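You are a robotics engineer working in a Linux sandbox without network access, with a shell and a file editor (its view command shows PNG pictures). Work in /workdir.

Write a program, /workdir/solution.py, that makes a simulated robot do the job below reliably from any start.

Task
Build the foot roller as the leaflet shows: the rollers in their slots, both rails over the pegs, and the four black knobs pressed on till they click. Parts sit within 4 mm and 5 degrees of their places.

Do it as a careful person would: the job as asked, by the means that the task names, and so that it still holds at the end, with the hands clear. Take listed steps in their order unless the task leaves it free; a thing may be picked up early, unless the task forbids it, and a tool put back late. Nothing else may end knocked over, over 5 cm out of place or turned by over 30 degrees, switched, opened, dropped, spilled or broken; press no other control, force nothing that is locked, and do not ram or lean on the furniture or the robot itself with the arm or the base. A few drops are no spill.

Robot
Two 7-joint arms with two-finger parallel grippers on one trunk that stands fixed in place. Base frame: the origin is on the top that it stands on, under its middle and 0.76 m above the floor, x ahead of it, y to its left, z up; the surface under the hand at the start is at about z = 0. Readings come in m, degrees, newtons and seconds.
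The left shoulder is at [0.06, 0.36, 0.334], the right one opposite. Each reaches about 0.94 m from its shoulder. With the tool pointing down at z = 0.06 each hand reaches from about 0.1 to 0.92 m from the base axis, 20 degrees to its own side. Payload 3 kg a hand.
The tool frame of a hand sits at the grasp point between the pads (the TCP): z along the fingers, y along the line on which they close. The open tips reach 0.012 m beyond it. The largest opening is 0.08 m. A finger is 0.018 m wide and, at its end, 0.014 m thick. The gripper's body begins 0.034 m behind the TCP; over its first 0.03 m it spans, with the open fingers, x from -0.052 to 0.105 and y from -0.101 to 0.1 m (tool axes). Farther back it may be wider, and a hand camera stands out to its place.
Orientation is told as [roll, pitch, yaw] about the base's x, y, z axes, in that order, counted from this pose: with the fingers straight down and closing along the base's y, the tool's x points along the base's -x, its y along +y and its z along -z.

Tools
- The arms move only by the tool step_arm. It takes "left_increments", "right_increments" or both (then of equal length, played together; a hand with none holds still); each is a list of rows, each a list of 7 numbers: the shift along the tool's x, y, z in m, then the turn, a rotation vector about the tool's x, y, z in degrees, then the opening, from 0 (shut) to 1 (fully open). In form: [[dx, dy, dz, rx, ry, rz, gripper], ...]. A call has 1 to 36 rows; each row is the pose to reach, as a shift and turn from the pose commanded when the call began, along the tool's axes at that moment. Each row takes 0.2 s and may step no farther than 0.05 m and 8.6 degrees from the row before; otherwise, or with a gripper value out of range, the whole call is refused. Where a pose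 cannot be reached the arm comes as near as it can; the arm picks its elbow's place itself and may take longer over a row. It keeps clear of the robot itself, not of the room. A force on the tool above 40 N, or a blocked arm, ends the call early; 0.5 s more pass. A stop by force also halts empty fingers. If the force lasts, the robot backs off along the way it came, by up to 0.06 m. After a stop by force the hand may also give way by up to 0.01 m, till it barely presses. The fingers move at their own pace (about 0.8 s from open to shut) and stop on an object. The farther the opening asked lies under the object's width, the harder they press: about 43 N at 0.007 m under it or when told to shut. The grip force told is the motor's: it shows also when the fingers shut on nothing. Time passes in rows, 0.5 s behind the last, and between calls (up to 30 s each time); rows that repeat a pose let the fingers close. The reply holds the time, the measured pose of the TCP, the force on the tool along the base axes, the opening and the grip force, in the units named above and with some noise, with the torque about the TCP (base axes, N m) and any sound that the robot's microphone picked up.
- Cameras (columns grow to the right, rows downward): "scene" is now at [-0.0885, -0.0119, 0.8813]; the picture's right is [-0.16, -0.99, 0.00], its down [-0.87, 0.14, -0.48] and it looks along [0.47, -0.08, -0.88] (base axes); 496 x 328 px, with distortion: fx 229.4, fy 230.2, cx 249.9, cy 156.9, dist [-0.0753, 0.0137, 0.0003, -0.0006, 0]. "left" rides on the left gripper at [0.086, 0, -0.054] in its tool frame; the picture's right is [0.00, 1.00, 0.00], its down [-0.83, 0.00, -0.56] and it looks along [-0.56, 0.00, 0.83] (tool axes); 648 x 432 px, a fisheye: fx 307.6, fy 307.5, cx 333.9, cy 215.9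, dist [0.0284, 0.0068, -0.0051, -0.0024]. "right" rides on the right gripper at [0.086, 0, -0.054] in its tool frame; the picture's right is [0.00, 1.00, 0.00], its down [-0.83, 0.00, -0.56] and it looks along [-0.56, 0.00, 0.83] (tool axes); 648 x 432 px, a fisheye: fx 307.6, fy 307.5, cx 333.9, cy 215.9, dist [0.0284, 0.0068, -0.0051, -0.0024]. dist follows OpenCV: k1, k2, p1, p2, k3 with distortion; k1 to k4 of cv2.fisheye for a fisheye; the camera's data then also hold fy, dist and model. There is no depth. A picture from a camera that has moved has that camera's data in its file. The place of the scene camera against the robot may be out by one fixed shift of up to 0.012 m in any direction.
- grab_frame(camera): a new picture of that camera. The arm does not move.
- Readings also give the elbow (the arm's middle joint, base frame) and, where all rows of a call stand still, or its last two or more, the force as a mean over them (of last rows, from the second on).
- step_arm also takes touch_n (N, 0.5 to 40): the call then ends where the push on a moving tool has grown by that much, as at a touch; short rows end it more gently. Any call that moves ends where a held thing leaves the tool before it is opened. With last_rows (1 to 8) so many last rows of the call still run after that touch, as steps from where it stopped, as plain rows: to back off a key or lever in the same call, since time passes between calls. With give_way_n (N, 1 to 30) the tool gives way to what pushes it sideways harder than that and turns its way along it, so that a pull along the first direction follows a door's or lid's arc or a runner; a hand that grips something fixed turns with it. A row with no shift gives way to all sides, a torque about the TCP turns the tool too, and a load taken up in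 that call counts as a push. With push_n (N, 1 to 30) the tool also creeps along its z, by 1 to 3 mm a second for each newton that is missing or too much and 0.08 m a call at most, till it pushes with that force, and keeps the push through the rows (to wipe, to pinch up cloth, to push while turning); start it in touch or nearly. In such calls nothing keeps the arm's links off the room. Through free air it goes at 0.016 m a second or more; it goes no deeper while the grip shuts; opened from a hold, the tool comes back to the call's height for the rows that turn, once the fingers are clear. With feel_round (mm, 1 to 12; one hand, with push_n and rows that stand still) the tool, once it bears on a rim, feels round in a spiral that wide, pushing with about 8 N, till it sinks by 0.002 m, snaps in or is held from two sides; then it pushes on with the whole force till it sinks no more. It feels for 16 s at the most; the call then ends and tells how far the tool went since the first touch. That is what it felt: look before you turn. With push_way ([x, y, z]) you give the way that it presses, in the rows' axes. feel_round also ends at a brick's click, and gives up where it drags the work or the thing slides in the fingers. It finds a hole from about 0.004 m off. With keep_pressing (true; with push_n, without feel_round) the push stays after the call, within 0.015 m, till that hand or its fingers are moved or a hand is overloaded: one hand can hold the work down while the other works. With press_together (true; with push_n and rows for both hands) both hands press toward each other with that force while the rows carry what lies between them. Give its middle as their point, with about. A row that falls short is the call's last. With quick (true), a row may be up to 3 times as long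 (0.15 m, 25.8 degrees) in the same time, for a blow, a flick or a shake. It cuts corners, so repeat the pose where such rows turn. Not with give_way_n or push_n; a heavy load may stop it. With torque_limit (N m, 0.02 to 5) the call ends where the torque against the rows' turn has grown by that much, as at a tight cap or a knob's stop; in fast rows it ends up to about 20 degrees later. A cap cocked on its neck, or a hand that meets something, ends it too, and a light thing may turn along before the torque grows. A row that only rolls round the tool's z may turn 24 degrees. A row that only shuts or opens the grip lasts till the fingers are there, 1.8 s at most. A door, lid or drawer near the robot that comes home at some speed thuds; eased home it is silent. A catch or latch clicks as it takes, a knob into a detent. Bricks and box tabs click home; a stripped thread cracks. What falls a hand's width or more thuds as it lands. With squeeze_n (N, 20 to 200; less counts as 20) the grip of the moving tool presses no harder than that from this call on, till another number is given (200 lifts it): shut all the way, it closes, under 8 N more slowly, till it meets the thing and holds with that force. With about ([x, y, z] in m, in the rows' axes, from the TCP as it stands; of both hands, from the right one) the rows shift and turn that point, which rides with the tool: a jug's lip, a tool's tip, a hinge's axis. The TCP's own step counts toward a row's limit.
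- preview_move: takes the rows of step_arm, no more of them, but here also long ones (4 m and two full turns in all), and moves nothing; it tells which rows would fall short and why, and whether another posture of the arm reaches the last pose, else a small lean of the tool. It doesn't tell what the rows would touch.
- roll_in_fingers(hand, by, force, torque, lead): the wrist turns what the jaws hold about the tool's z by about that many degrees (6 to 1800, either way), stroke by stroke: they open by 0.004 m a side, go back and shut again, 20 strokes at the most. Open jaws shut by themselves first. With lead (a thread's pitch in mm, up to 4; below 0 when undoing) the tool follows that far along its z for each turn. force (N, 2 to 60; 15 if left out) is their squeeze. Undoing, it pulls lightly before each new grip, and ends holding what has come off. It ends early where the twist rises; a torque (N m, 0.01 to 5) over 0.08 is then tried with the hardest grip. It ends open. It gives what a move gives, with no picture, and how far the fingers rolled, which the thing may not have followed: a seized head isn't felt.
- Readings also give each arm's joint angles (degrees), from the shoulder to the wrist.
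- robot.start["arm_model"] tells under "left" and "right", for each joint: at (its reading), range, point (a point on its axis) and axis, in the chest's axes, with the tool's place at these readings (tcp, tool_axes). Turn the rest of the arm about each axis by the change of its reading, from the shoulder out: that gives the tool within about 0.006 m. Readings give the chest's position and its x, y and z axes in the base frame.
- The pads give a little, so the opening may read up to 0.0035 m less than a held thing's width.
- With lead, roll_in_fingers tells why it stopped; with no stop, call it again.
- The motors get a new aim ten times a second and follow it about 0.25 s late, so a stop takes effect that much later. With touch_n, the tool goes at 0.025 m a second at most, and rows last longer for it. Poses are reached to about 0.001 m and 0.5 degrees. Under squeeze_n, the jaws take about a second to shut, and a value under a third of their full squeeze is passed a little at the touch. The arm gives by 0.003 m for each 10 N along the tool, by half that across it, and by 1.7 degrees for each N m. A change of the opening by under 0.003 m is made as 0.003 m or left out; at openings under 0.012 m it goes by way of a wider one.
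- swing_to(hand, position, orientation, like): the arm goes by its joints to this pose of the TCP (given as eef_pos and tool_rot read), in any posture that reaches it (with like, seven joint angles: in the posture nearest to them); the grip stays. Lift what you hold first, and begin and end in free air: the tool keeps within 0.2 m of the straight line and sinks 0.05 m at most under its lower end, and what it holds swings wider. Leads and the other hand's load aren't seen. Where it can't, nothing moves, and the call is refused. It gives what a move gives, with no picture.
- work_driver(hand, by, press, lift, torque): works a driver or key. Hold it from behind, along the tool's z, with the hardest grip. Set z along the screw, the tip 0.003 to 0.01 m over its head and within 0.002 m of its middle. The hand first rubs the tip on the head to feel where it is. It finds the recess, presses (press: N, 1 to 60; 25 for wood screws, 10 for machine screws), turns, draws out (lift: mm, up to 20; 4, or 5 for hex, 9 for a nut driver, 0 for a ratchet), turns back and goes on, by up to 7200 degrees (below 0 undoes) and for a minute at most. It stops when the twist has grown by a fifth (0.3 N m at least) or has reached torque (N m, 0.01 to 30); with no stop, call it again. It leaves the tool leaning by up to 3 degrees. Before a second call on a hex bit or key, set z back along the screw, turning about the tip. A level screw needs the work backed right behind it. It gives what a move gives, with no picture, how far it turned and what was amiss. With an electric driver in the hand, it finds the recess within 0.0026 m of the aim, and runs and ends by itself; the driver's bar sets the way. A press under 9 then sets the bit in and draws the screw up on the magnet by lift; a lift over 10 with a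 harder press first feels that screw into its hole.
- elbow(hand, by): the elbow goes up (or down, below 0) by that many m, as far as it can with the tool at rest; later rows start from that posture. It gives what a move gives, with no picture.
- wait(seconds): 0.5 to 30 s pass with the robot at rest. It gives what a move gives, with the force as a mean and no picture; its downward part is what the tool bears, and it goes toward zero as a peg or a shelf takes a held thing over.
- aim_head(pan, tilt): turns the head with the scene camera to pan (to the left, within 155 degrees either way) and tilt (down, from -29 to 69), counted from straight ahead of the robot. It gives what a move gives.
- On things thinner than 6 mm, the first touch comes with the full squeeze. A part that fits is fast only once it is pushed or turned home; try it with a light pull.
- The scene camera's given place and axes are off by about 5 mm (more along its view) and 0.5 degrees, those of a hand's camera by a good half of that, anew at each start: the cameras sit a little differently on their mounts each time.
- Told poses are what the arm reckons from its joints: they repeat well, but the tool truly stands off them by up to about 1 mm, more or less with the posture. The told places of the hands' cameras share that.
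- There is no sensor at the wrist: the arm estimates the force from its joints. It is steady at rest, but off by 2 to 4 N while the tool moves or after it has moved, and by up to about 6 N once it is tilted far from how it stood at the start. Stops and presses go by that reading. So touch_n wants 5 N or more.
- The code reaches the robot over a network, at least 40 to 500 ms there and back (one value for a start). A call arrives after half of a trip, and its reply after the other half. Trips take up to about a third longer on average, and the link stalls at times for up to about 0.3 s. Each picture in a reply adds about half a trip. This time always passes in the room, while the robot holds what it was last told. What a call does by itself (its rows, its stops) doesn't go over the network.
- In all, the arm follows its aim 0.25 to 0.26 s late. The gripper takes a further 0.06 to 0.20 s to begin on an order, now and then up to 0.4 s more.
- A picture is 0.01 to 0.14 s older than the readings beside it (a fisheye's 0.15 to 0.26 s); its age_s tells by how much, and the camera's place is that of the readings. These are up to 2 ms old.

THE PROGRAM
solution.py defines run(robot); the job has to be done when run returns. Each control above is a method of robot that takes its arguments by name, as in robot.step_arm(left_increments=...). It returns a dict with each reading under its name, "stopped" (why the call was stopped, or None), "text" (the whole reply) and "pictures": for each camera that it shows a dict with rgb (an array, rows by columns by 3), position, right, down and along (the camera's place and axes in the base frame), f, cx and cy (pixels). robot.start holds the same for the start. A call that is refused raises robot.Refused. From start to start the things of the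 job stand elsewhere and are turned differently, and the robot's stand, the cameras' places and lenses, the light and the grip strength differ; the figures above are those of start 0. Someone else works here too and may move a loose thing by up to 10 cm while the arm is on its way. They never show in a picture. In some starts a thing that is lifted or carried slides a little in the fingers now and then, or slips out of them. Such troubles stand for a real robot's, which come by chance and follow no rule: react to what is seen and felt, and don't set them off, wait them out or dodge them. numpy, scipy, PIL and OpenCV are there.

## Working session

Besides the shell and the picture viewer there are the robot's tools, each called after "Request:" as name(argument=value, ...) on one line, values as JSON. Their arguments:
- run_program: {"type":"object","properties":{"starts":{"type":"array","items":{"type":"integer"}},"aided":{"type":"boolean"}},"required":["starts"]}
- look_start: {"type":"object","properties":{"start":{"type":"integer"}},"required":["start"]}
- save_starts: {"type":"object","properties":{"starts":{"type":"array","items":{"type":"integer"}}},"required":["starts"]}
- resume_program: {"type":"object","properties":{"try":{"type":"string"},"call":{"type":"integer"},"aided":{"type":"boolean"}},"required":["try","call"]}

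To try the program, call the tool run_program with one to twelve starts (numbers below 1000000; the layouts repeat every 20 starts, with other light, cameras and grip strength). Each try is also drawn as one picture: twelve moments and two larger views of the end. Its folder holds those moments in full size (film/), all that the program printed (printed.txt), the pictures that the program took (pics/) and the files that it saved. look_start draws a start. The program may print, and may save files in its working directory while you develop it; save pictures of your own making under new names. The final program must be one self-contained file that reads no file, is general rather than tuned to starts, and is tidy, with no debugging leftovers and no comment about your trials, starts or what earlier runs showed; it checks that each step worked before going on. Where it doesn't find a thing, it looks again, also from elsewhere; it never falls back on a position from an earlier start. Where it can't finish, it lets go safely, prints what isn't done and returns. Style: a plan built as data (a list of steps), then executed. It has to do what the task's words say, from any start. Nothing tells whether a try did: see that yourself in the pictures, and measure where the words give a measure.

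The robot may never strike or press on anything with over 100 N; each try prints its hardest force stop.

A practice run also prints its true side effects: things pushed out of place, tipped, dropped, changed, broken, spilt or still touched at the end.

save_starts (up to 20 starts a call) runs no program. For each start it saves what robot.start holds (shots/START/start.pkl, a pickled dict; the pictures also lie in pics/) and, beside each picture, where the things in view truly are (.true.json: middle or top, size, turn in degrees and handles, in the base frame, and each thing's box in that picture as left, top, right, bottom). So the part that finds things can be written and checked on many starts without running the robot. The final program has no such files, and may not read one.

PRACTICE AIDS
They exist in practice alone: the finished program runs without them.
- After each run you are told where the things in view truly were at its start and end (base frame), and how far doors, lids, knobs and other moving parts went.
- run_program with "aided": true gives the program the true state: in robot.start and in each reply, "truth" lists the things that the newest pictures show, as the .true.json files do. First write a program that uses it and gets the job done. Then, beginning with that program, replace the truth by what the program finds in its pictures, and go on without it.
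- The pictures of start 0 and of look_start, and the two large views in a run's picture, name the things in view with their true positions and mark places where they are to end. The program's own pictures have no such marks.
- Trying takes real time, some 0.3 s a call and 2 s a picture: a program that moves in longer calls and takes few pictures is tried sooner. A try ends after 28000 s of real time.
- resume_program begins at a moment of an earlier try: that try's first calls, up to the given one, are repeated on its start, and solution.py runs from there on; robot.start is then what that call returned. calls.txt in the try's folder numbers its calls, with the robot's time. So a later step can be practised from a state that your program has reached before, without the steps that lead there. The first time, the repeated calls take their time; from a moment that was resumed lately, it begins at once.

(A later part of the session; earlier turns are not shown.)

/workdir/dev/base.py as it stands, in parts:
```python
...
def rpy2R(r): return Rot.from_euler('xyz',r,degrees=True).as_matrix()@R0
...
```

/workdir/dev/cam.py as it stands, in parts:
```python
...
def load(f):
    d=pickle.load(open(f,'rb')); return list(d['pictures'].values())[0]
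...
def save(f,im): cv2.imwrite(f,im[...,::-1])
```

View /workdir/runs/006_start7/film.png

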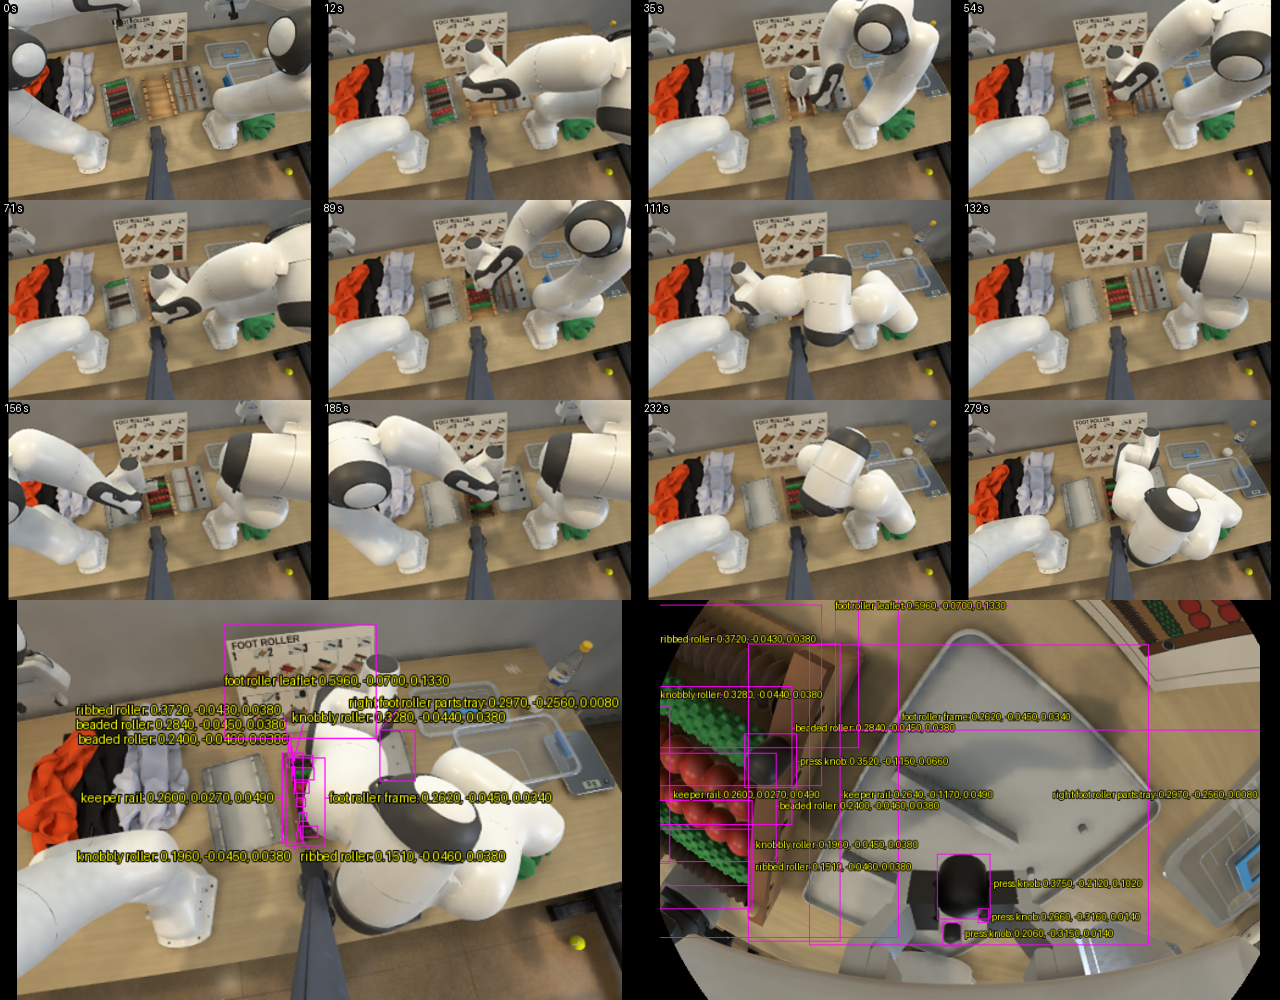

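```bash
cd /workdir/dev; cat > lay.py <<'E'
import json,numpy as np
for s in range(20):
    T={}
    for c in ['scene','left','right']:
        for t in json.load(open(f'../shots/{s}/pics/000_{c}.true.json'))['things']: T[(t['name'],tuple(t.get('centre',t.get('top',[]))))]=t
    K=sorted(k[1] for k in T if k[0]=='press knob')
    B=[t for k,t in T.items() if k[0] not in ('press knob','keeper rail','foot roller frame','foot roller leaflet') and 'roller' not in k[0]]
    print(s,len(K),' '.join('(%.3f,%.3f R%.2f L%.2f)'%(k[0],k[1],np.hypot(k[0]-.06,k[1]+.36),np.hypot(k[0]-.06,k[1]-.36)) for k in K[:2]),[(b['name'][-11:],b['centre'],b.get('size'),b.get('axis')) for b in B])
E
python3 lay.py | cut -c1-300; python3 - <<'E'
import cv2,numpy as np
ims=[cv2.imread(f'/workdir/shots/{s}/pics/000_scene.png') for s in (0,7,16,11,4,1)]
ims=[cv2.resize(i[20:260,220:496],None,fx=2,fy=2,interpolation=cv2.INTER_CUBIC) for i in ims]
cv2.imwrite('/workdir/pics/m.png',np.vstack([np.hstack(ims[:3]),np.hstack(ims[3:])]))
E
```

```text
0 4 (0.242,-0.309 R0.19 L0.69) (0.302,-0.313 R0.25 L0.72) [(' left latch', [0.287, -0.427, 0.119], None, [-1.0, -0.02, 0.0])]
1 4 (0.278,-0.302 R0.23 L0.70) (0.338,-0.306 R0.28 L0.72) [(' left latch', [0.337, -0.427, 0.119], None, [-1.0, -0.02, 0.0])]
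2 4 (0.302,-0.322 R0.24 L0.72) (0.362,-0.318 R0.30 L0.74) [(' left latch', [0.337, -0.427, 0.119], None, [-1.0, -0.02, 0.0])]
3 4 (0.250,-0.313 R0.20 L0.70) (0.310,-0.313 R0.25 L0.72) [(' left latch', [0.287, -0.427, 0.119], None, [-1.0, -0.02, 0.0])]
4 4 (0.307,-0.373 R0.25 L0.77) (0.367,-0.370 R0.31 L0.79) [(' left latch', [0.337, -0.477, 0.119], None, [-1.0, -0.02, 0.0])]
5 4 (0.236,-0.316 R0.18 L0.70) (0.296,-0.317 R0.24 L0.72) [(' left latch', [0.287, -0.427, 0.119], None, [-1.0, -0.02, 0.0])]
6 4 (0.213,-0.322 R0.16 L0.70) (0.273,-0.320 R0.22 L0.71) [('arry handle', [0.487, -0.59, 0.018], None, [0.03, 1.0, 0.0]), ('box lid', [0.5, -0.59, 0.007], [0.336, 0.212, 0.013], None)]
7 4 (0.206,-0.315 R0.15 L0.69) (0.266,-0.316 R0.21 L0.71) [(' left latch', [0.237, -0.427, 0.119], None, [-1.0, -0.02, 0.0]), ('arry handle', [0.487, -0.59, 0.018], None, [0.04, 1.0, 0.0])]
8 4 (0.250,-0.313 R0.20 L0.70) (0.310,-0.313 R0.25 L0.72) [(' left latch', [0.287, -0.427, 0.119], None, [-1.0, -0.02, 0.0])]
9 4 (0.250,-0.313 R0.20 L0.70) (0.310,-0.313 R0.25 L0.72) [(' left latch', [0.287, -0.427, 0.119], None, [-1.0, -0.02, 0.0])]
10 4 (0.250,-0.313 R0.20 L0.70) (0.310,-0.313 R0.25 L0.72) [(' left latch', [0.287, -0.427, 0.119], None, [-1.0, -0.02, 0.0])]
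11 4 (0.267,-0.402 R0.21 L0.79) (0.326,-0.392 R0.27 L0.80) [(' left latch', [0.337, -0.477, 0.119], None, [-1.0, -0.02, 0.0])]
12 4 (0.250,-0.313 R0.20 L0.70) (0.310,-0.313 R0.25 L0.72) [(' left latch', [0.287, -0.427, 0.119], None, [-1.0, -0.02, 0.0]), ('arry handle', [0.537, -0.59, 0.018], None, [0.03, 1.0, 0.0]), ('box lid', [0.55, -0.59, 0.007], [0.336, 0.212, 0.013], None)]
13 4 (0.240,-0.320 R0.18 L0.70) (0.300,-0.317 R0.24 L0.72) [(' left latch', [0.287, -0.427, 0.119], None, [-1.0, -0.02, 0.0])]
14 4 (0.211,-0.322 R0.16 L0.70) (0.271,-0.319 R0.21 L0.71) [(' left latch', [0.237, -0.427, 0.119], None, [-1.0, -0.02, 0.0])]
15 4 (0.270,-0.363 R0.21 L0.75) (0.329,-0.359 R0.27 L0.77) [(' left latch', [0.337, -0.477, 0.119], None, [-1.0, -0.02, 0.0])]
16 4 (0.250,-0.413 R0.20 L0.80) (0.310,-0.413 R0.26 L0.81) [(' left latch', [0.287, -0.527, 0.119], None, [-1.0, -0.02, 0.0])]
17 4 (0.252,-0.362 R0.19 L0.75) (0.312,-0.365 R0.25 L0.77) [(' left latch', [0.337, -0.477, 0.119], None, [-1.0, -0.02, 0.0]), ('storage box', [0.34, -0.65, 0.08], [0.326, 0.202, 0.16], None)]
18 4 (0.264,-0.315 R0.21 L0.71) (0.324,-0.314 R0.27 L0.72) [(' left latch', [0.287, -0.427, 0.119], None, [-1.0, -0.02, 0.0])]
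19 4 (0.288,-0.313 R0.23 L0.71) (0.348,-0.310 R0.29 L0.73) [(' left latch', [0.337, -0.427, 0.119], None, [-1.0, -0.02, 0.0])]
```

View /workdir/pics/m.png

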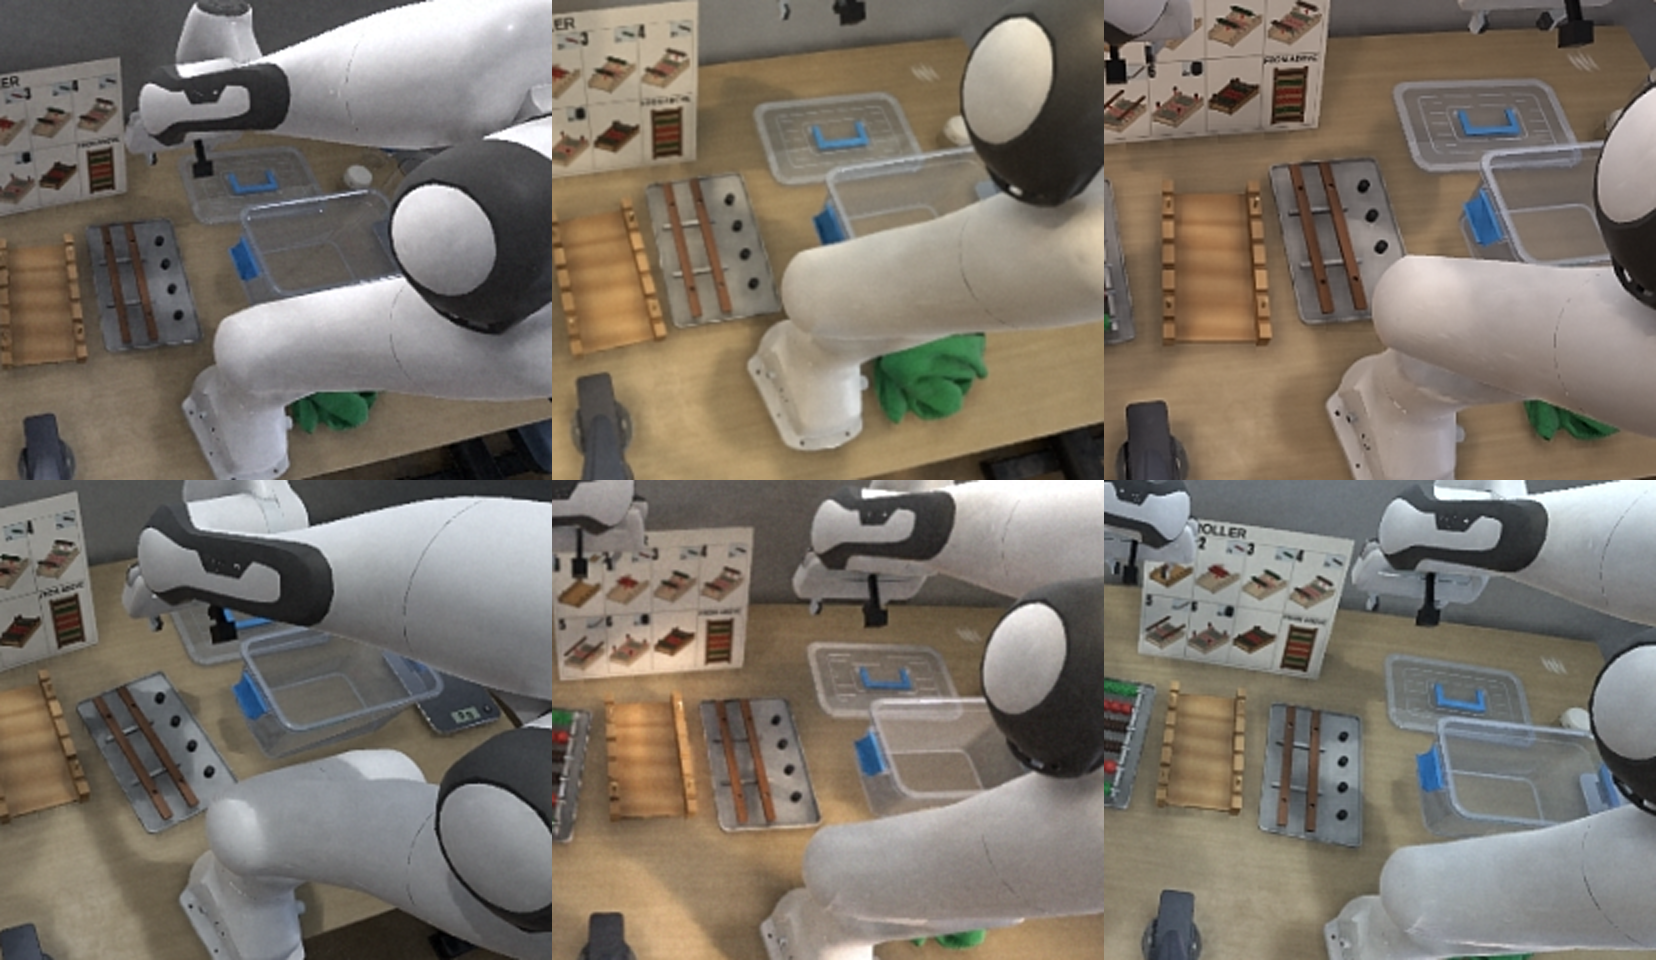

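```bash
cd /workdir/dev; cat mp.py; python3 mp.py ../runs/006_start16 ../pics/m.png 2 1.3 over calR0 calR1 calR2; ls ../runs/006_start16 | tr '\n' ' '
```

```text
import sys,numpy as np,cv2
from cam import *
def mp(d,names,out,cols=3,scale=1.0,gain=1.3):
    ims=[]
    for n in names:
        im=load(f'{d}/{n}.pkl')['rgb'][::-1,::-1]
        im=cv2.resize(np.clip(im*gain,0,255).astype(np.uint8),(int(648*scale),int(432*scale)),interpolation=cv2.INTER_CUBIC)
        cv2.putText(im,n,(5,18),0,0.6,(255,255,0),1); ims.append(im)
    while len(ims)%cols: ims.append(ims[0]*0)
    save(out,np.vstack([np.hstack(ims[i:i+cols]) for i in range(0,len(ims),cols)]))
if __name__=='__main__': mp(sys.argv[1],sys.argv[5:],sys.argv[2],int(sys.argv[3]),float(sys.argv[4]))
all_done.pkl calL0.pkl calL1.pkl calL2.pkl calR0.pkl calR1.pkl calR2.pkl calls.txt film film.png kn0_hover.pkl kn0_lost.pkl kn0_pre.pkl kn0_side.pkl kn1_hover.pkl kn1_lost.pkl kn1_side.pkl kn2_hover.pkl kn2_pre.pkl kn2_side.pkl kn3_hover.pkl kn3_side.pkl over.pkl pics printed.txt ra0_after.pkl ra0_hover.pkl ra0_pre.pkl ra0_side.pkl ra1_after.pkl ra1_hover.pkl ra1_side.pkl rails_done.pkl ro0_above.pkl ro0_hover.pkl ro0_pre.pkl ro1_above.pkl ro1_hover.pkl ro2_above.pkl ro2_hover.pkl ro2_pre.pkl ro3_above.pkl ro3_hover.pkl ro4_above.pkl ro4_hover.pkl ro4_pre.pkl ro5_above.pkl ro5_hover.pkl rollers_done.pkl s0.pkl solution.py 
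```

View /workdir/pics/m.png

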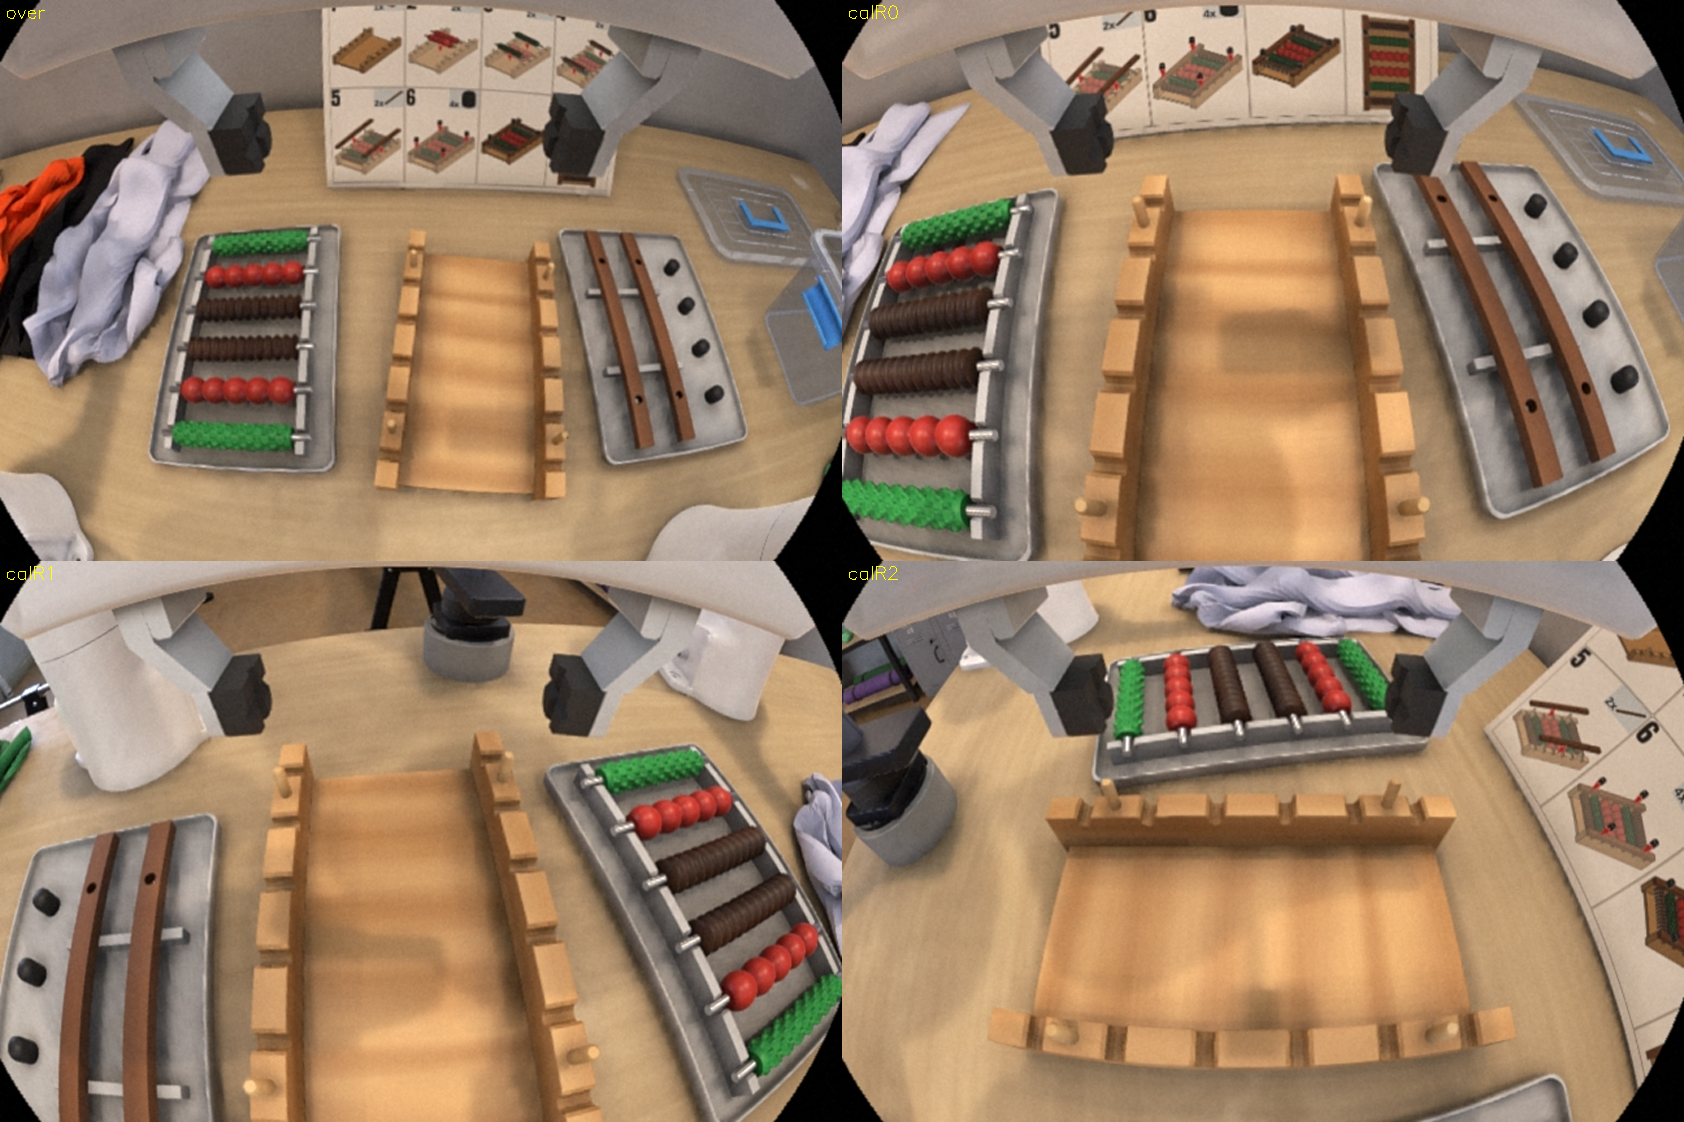

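```bash
cd /workdir/dev; python3 mp.py ../runs/006_start16 ../pics/m.png 3 0.95 ro0_hover ro0_pre ro3_above ra0_hover ra0_pre ra0_side kn2_hover kn2_pre kn2_side
```

```text
(no output)
```

View /workdir/pics/m.png

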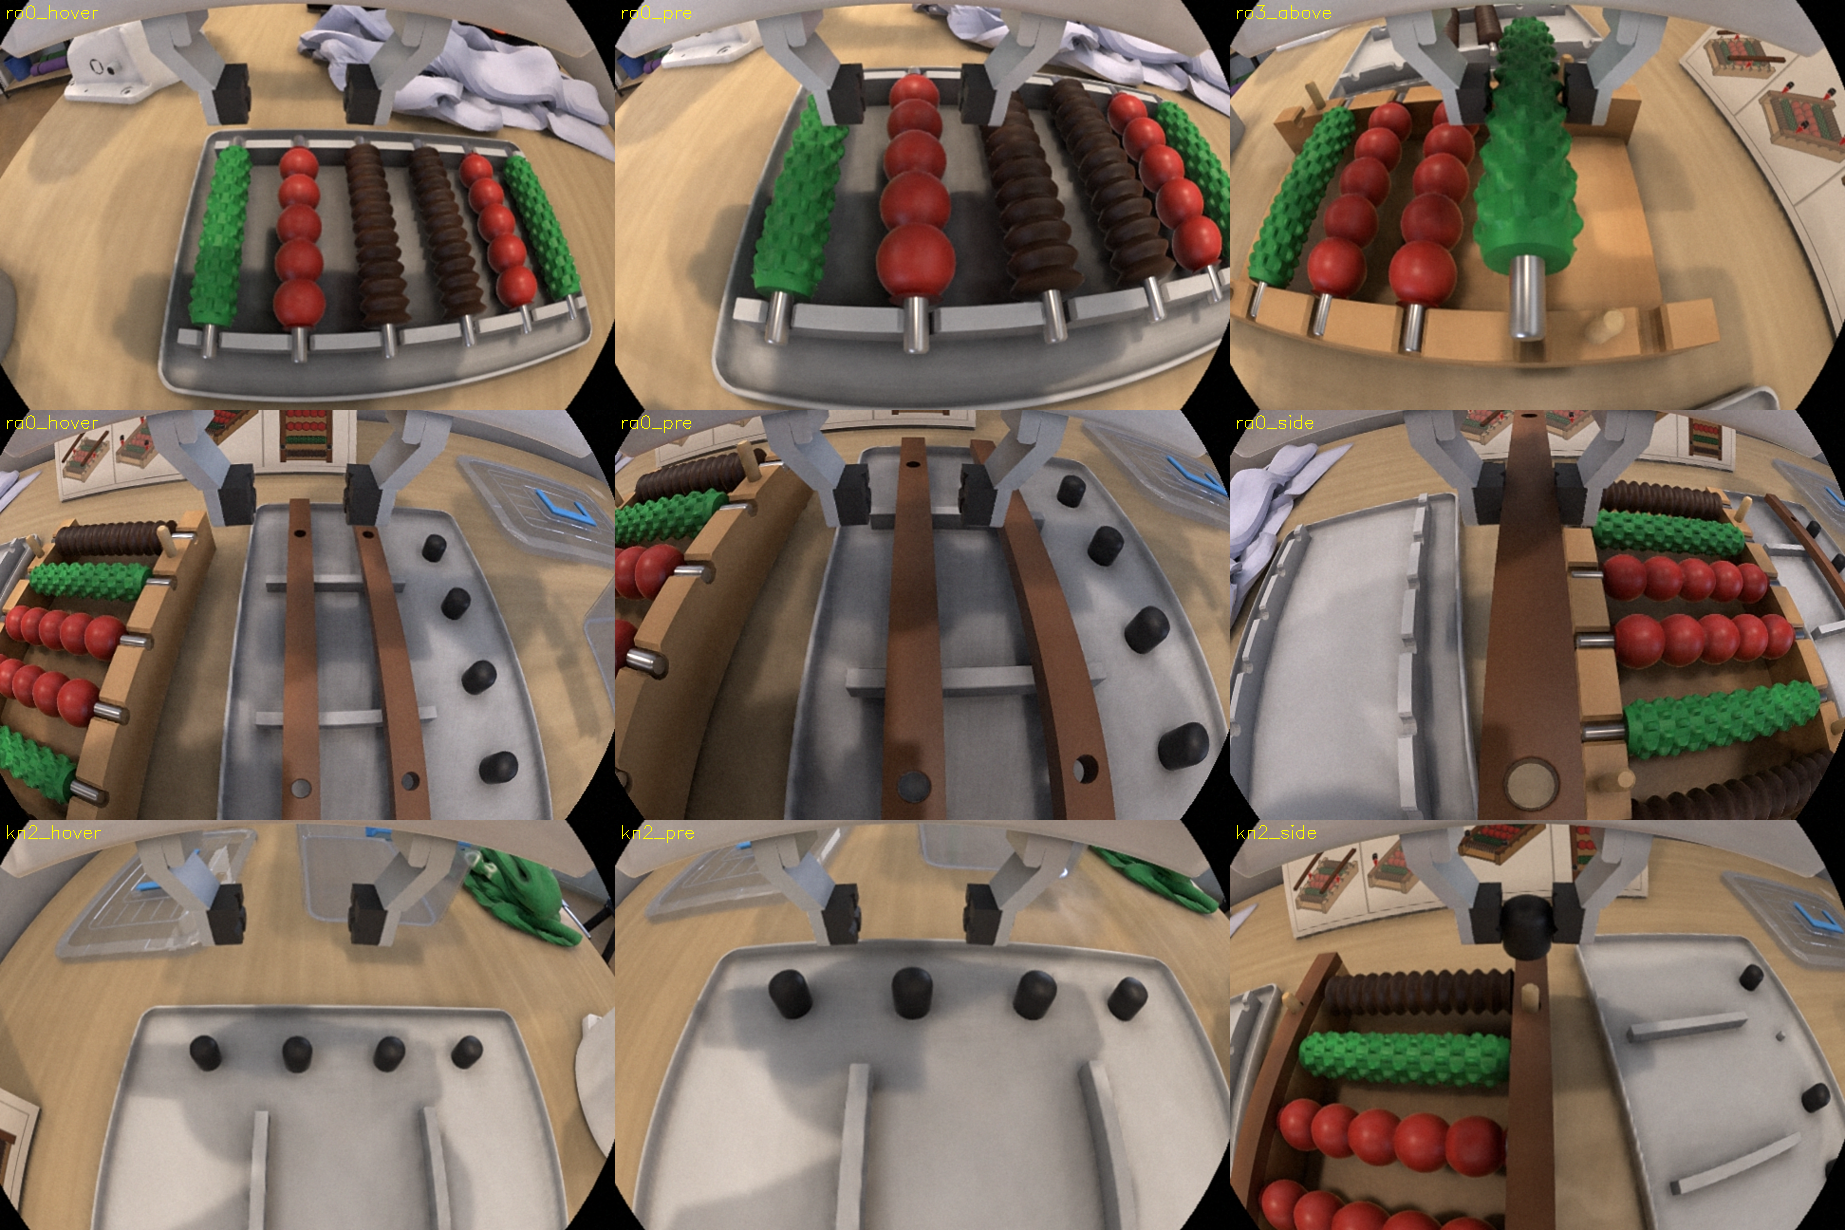

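```bash
cd /workdir/dev; python3 - <<'E'
from cam import *
import glob
ims=[]
def crop(f,x0,y0,w,h,s):
    im=load(f)['rgb'][::-1,::-1][y0:y0+h,x0:x0+w]
    return cv2.resize(np.clip(im*1.4,0,255).astype(np.uint8),None,fx=s,fy=s,interpolation=cv2.INTER_CUBIC)
a=crop('../runs/006_start16/calR2.pkl',100,160,220,120,4)
b=crop('../runs/006_start16/calR2.pkl',100,300,220,120,4)
c=crop('../runs/006_start16/ro0_above.pkl',60,290,220,120,4)
d=crop('../runs/006_start16/ro0_above.pkl',280,290,220,120,4)
e=crop('../runs/006_start16/kn2_side.pkl',210,60,220,160,4)
f=crop('../runs/006_start16/kn2_pre.pkl',210,60,220,160,4)
save('../pics/m.png',np.vstack([np.hstack([a,b]),np.hstack([c,d]),np.hstack([e,f])]))
E
```

```text
(no output)
```

View /workdir/pics/m.png

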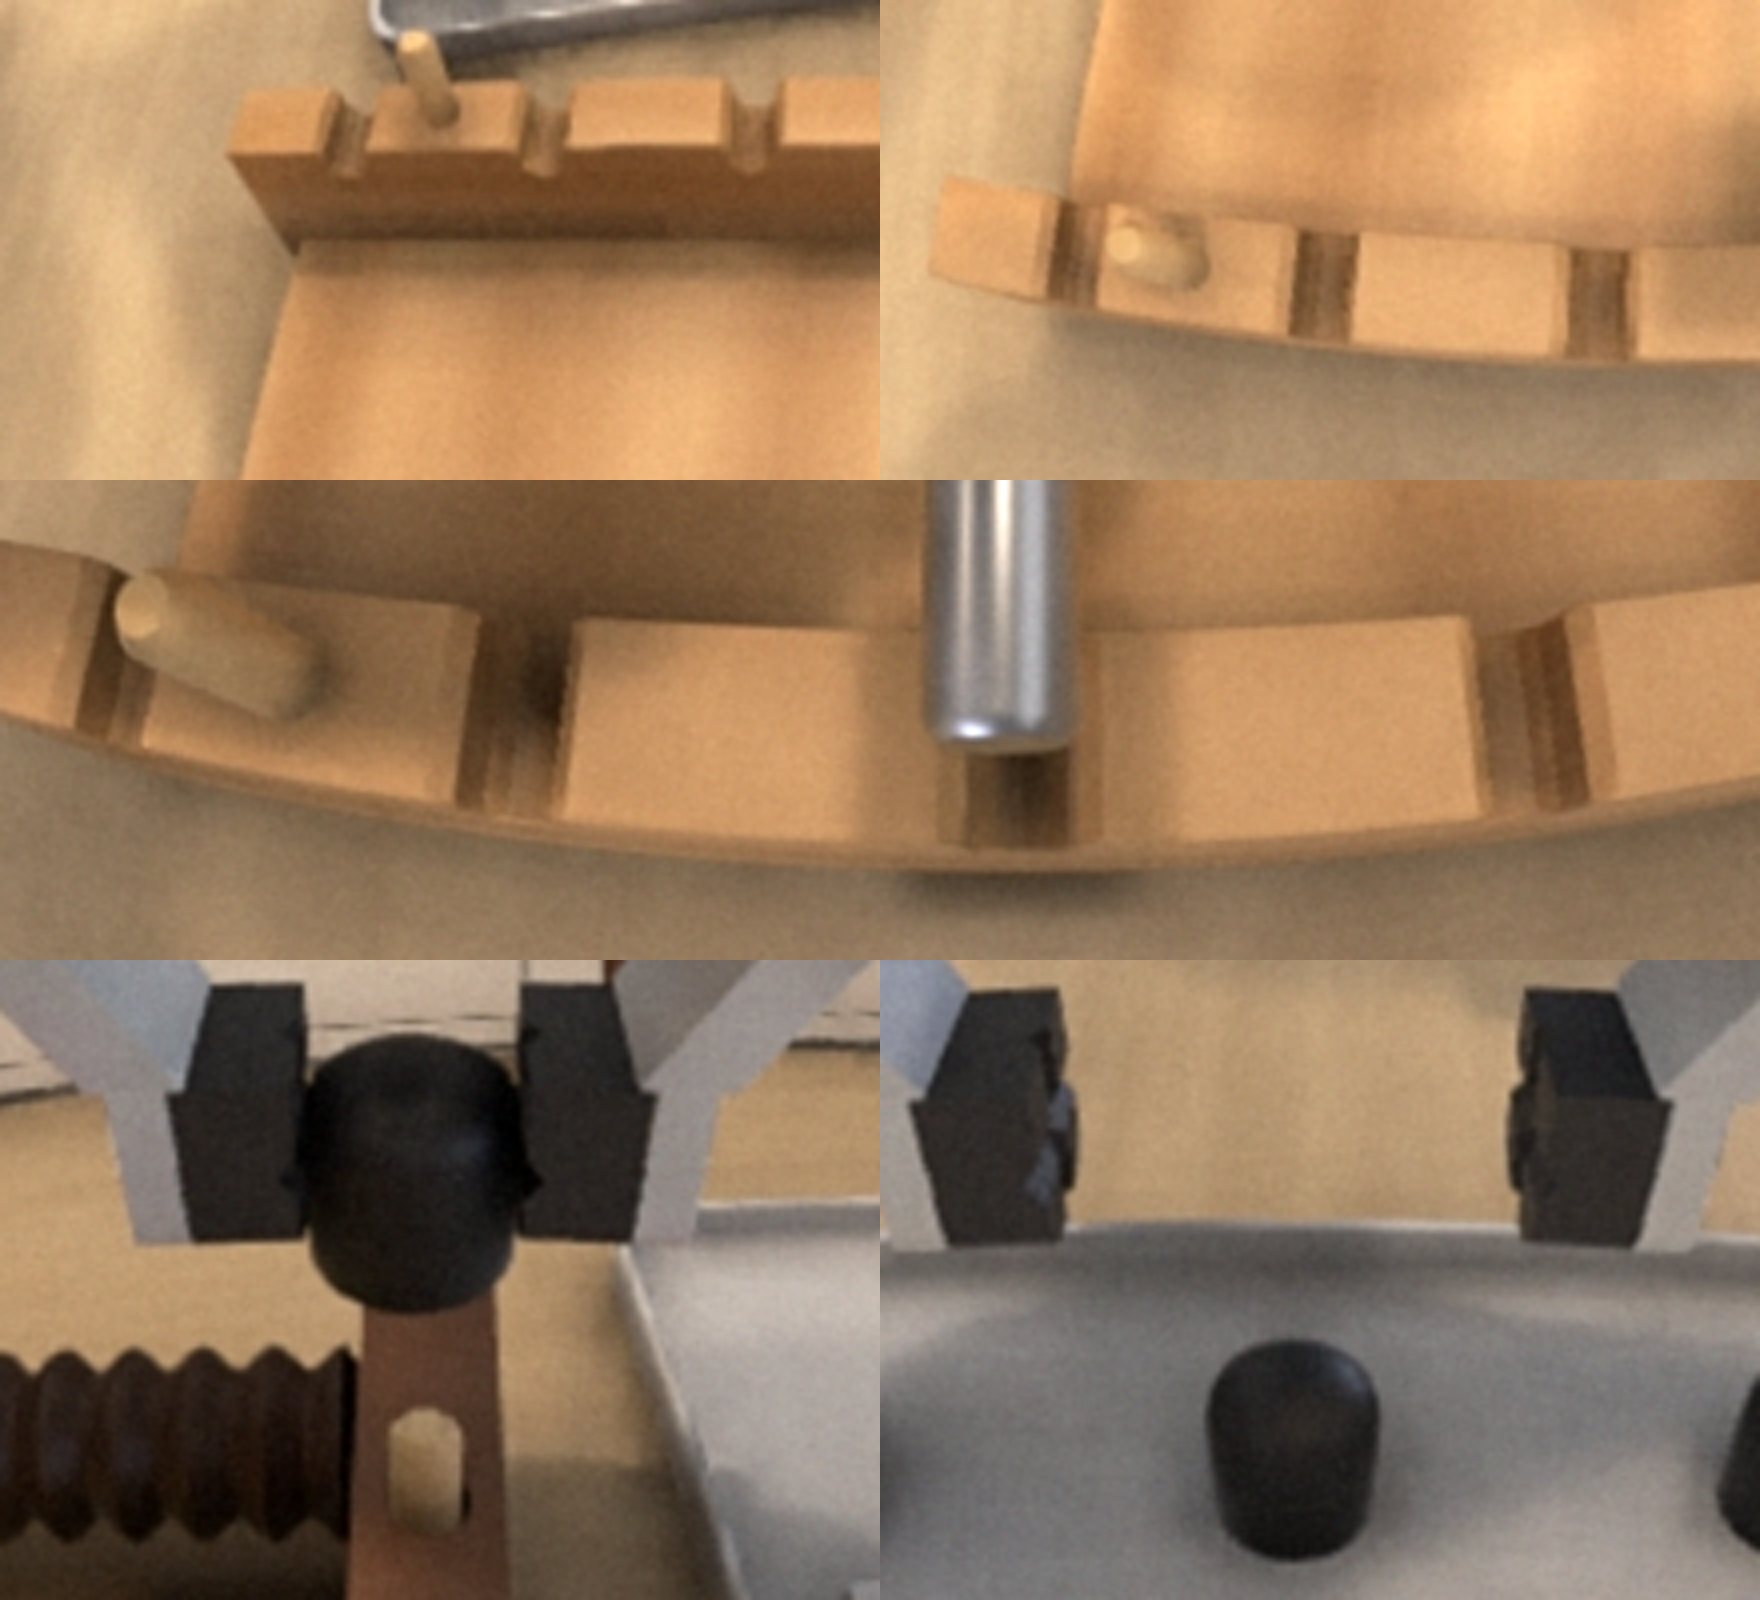

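```bash
cd /workdir/dev; python3 - <<'E'
import pickle,numpy as np,glob
from base import rpy2R
np.set_printoptions(precision=5,suppress=True,linewidth=200)
for f in ['../shots/0/start.pkl','../shots/7/start.pkl','../shots/16/start.pkl']+[f'../runs/006_start16/{n}.pkl' for n in ('over','calR0','calR1','calR2','ro0_pre','ro1_above','ro2_above','calL0','ra0_pre')]:
    d=pickle.load(open(f,'rb'))
    for h,p in d['pictures'].items():
        if h=='scene': continue
        R=rpy2R(d[h+'_tool_rot']); t=np.array(d[h+'_eef_pos'])
        print(f[-16:],h,R.T@(p['position']-t),R.T@p['along'],R.T@p['right'],p['f'],p['cx'],p['cy'],p['rgb'].shape,p.get('age_s'))
print({k:v for k,v in p.items() if k!='rgb'}); print(d.keys())
E
```

```text
hots/0/start.pkl right [ 0.0863   0.00245 -0.0549 ] [-0.5622   0.00098  0.8271 ] [ 0.00165  1.      -0.0001 ] 307.6 333.9 215.9 (432, 648, 3) 0.227
hots/0/start.pkl left [ 0.0852  -0.00015 -0.0539 ] [-0.5618   0.00108  0.8272 ] [0.00185 1.      0.     ] 307.6 333.9 215.9 (432, 648, 3) 0.23
hots/7/start.pkl right [ 0.0862   0.0021  -0.05475] [-0.56216  0.0006   0.82698] [-0.      1.     -0.0008] 307.6 333.9 215.9 (432, 648, 3) 0.214
hots/7/start.pkl left [ 0.0856   0.00025 -0.0537 ] [-0.5626   0.00048  0.8267 ] [-0.00015  1.      -0.0007 ] 307.6 333.9 215.9 (432, 648, 3) 0.248
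ots/16/start.pkl right [ 0.0877  -0.00035 -0.0545 ] [-0.5628   0.00078  0.8266 ] [-0.00055  1.      -0.0014 ] 307.6 333.9 215.9 (432, 648, 3) 0.174
ots/16/start.pkl left [ 0.0864  0.0007 -0.0539] [-0.5618  0.001   0.8273] [-0.0001  1.     -0.0012] 307.6 333.9 215.9 (432, 648, 3) 0.168
start16/over.pkl right [ 0.0876  -0.00034 -0.0548 ] [-0.56182  0.00176  0.8274 ] [ 0.00036  1.00002 -0.0019 ] 307.6 333.9 215.9 (432, 648, 3) 0.166
tart16/calR0.pkl right [ 0.08777 -0.00063 -0.05445] [-0.56289 -0.00019  0.82653] [-0.001    1.00002 -0.00047] 307.6 333.9 215.9 (432, 648, 3) 0.179
tart16/calR1.pkl right [ 0.08459  0.00056 -0.05485] [-0.56168 -0.00156  0.82739] [0.00042 1.      0.00215] 307.6 333.9 215.9 (432, 648, 3) 0.172
tart16/calR2.pkl right [ 0.08664  0.0015  -0.0545 ] [-0.56436 -0.00016  0.8255 ] [0.00067 0.99999 0.00065] 307.6 333.9 215.9 (432, 648, 3) 0.162
rt16/ro0_pre.pkl right [ 0.08639  0.00187 -0.05449] [-0.56314 -0.00092  0.82641] [-0.00012  1.00002  0.00104] 307.6 333.9 215.9 (432, 648, 3) 0.181
16/ro1_above.pkl right [ 0.08679  0.00157 -0.05454] [-0.56366 -0.00034  0.82602] [0.00037 1.00005 0.00074] 307.6 333.9 215.9 (432, 648, 3) 0.162
16/ro2_above.pkl right [ 0.08655  0.00164 -0.0548 ] [-0.56276 -0.00091  0.82667] [-0.00067  1.00005  0.00055] 307.6 333.9 215.9 (432, 648, 3) 0.18
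tart16/calL0.pkl left [ 0.08614 -0.00054 -0.0539 ] [-0.56239 -0.00015  0.8268 ] [0.00049 0.99995 0.0006 ] 307.6 333.9 215.9 (432, 648, 3) 0.168
rt16/ra0_pre.pkl left [ 0.08639  0.00051 -0.0539 ] [-0.56249  0.0023   0.82684] [ 0.00059  1.      -0.00234] 307.6 333.9 215.9 (432, 648, 3) 0.177
{'position': array([ 0.2537, -0.2953,  0.1142]), 'right': array([0.0029, 1.    , 0.0006]), 'down': array([ 0.8288, -0.0027,  0.5596]), 'along': array([ 0.5596, -0.0011, -0.8288]), 'f': 307.6, 'cx': 333.9, 'cy': 215.9, 'fy': 307.5, 'dist': array([ 0.0284,  0.0068, -0.0051, -0.0024]), 'model': 'fisheye', 'age_s': 0.177}
dict_keys(['stopped', 'text', 't', 'left_eef_pos', 'left_tool_rot', 'left_wrist_force', 'left_wrist_torque', 'left_opening', 'left_grip_force', 'left_joint angles', 'left_elbow', 'right_eef_pos', 'right_tool_rot', 'right_wrist_force', 'right_wrist_torque', 'right_opening', 'right_grip_force', 'right_joint angles', 'right_elbow', "left joints allow a turn about the tool's z of", 'chest position', 'chest axes', 'head pan, tilt', 'truth', 'pictures', 'taken'])
```

```bash
cd /workdir/dev; python3 - <<'E'
import pickle,numpy as np,glob
from base import rpy2R
from scipy.spatial.transform import Rotation as Rot
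np.set_printoptions(precision=2,suppress=True,linewidth=200)
M0=np.array([[0,1,0],[-0.8268,0,-0.5625],[-0.5625,0,0.8268]])
for run in ['004_start0','006_start16','006_start7','006_start11','006_start4']:
  D={'left':[],'right':[]}
  for f in sorted(glob.glob(f'../runs/{run}/*.pkl')):
    d=pickle.load(open(f,'rb'))
    for h,p in d['pictures'].items():
        if h=='scene': continue
        R=rpy2R(d[h+'_tool_rot']); t=np.array(d[h+'_eef_pos'])
        C=np.array([p['right'],p['down'],p['along']])
        Rc=C.T@M0
        D[h].append((R,t,Rc,p['position'],f))
  for h in D:
    A=np.vstack([np.hstack([Rc,np.eye(3)]) for R,t,Rc,c,f in D[h]]); y=np.hstack([c-t-Rc@[0.086,0,-0.054] for R,t,Rc,c,f in D[h]])*1000
    x=np.linalg.solve(A.T@A+1e-3*np.eye(6),A.T@y); r=(y-A@x).reshape(-1,3)
    A2=np.vstack([np.hstack([R,np.eye(3)]) for R,t,Rc,c,f in D[h]]); y2=np.hstack([Rot.from_matrix(Rc@R.T).as_rotvec(degrees=True) for R,t,Rc,c,f in D[h]])
    x2=np.linalg.solve(A2.T@A2+1e-3*np.eye(6),A2.T@y2); r2=(y2-A2@x2).reshape(-1,3)
    print(run,h,len(D[h]),'pos tool/base',x,'rms',r.std(0),'max',abs(r).max(0),'| rot',x2,'rms',r2.std(0))
d=pickle.load(open('../runs/006_start16/calR0.pkl','rb')); print(d['text'],d['taken'])
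E
```

```text
004_start0 left 42 pos tool/base [0.13 0.06 1.74 0.72 0.11 1.42] rms [0.19 0.22 0.15] max [0.51 0.49 0.31] | rot [-0.    0.   -0.41  0.01  0.03 -0.35] rms [0.03 0.04 0.04]
004_start0 right 28 pos tool/base [ 0.22 -0.02  1.18 -0.14  2.36  2.09] rms [0.16 0.18 0.19] max [0.4  0.46 0.53] | rot [ 0.    0.01 -0.07 -0.01  0.04 -0.02] rms [0.03 0.03 0.03]
006_start16 left 11 pos tool/base [ 0.22 -0.06  0.67 -0.13  0.61  0.53] rms [0.08 0.14 0.1 ] max [0.16 0.23 0.25] | rot [ 0.    0.01 -0.18  0.07 -0.   -0.19] rms [0.04 0.02 0.03]
006_start16 right 33 pos tool/base [ 0.15  0.04  1.65 -1.56 -0.33  2.36] rms [0.18 0.12 0.23] max [0.5  0.28 0.56] | rot [-0.    0.   -0.    0.08 -0.02 -0.01] rms [0.03 0.03 0.03]
006_start7 left 11 pos tool/base [ 0.18 -0.07 -1.31  0.55  0.11 -1.52] rms [0.13 0.14 0.14] max [0.26 0.28 0.25] | rot [ 0.02  0.04 -0.04  0.02 -0.01 -0.02] rms [0.03 0.02 0.03]
006_start7 right 32 pos tool/base [ 0.22  0.07 -0.47  0.11  1.93  0.3 ] rms [0.18 0.16 0.16] max [0.54 0.35 0.33] | rot [0.   0.01 0.06 0.04 0.   0.08] rms [0.04 0.04 0.03]
006_start11 left 11 pos tool/base [ 0.14 -0.03 -1.07  0.41 -0.46 -1.34] rms [0.15 0.2  0.14] max [0.25 0.41 0.28] | rot [-0.01  0.02 -0.    0.01  0.06 -0.03] rms [0.03 0.03 0.03]
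006_start11 right 26 pos tool/base [0.25 0.08 1.67 1.74 1.17 2.55] rms [0.15 0.21 0.17] max [0.36 0.38 0.37] | rot [-0.    0.    0.19  0.01  0.06  0.17] rms [0.03 0.03 0.03]
006_start4 left 11 pos tool/base [ 0.26 -0.01  0.18  0.56 -0.15  0.03] rms [0.1  0.17 0.15] max [0.17 0.33 0.24] | rot [ 0.    0.03  0.05 -0.02 -0.02  0.11] rms [0.02 0.03 0.03]
006_start4 right 32 pos tool/base [ 0.2   0.1  -4.28  0.73  1.27 -3.65] rms [0.2  0.18 0.16] max [0.57 0.45 0.37] | rot [-0.01 -0.    0.21 -0.02 -0.01  0.26] rms [0.04 0.03 0.05]
taken 
```

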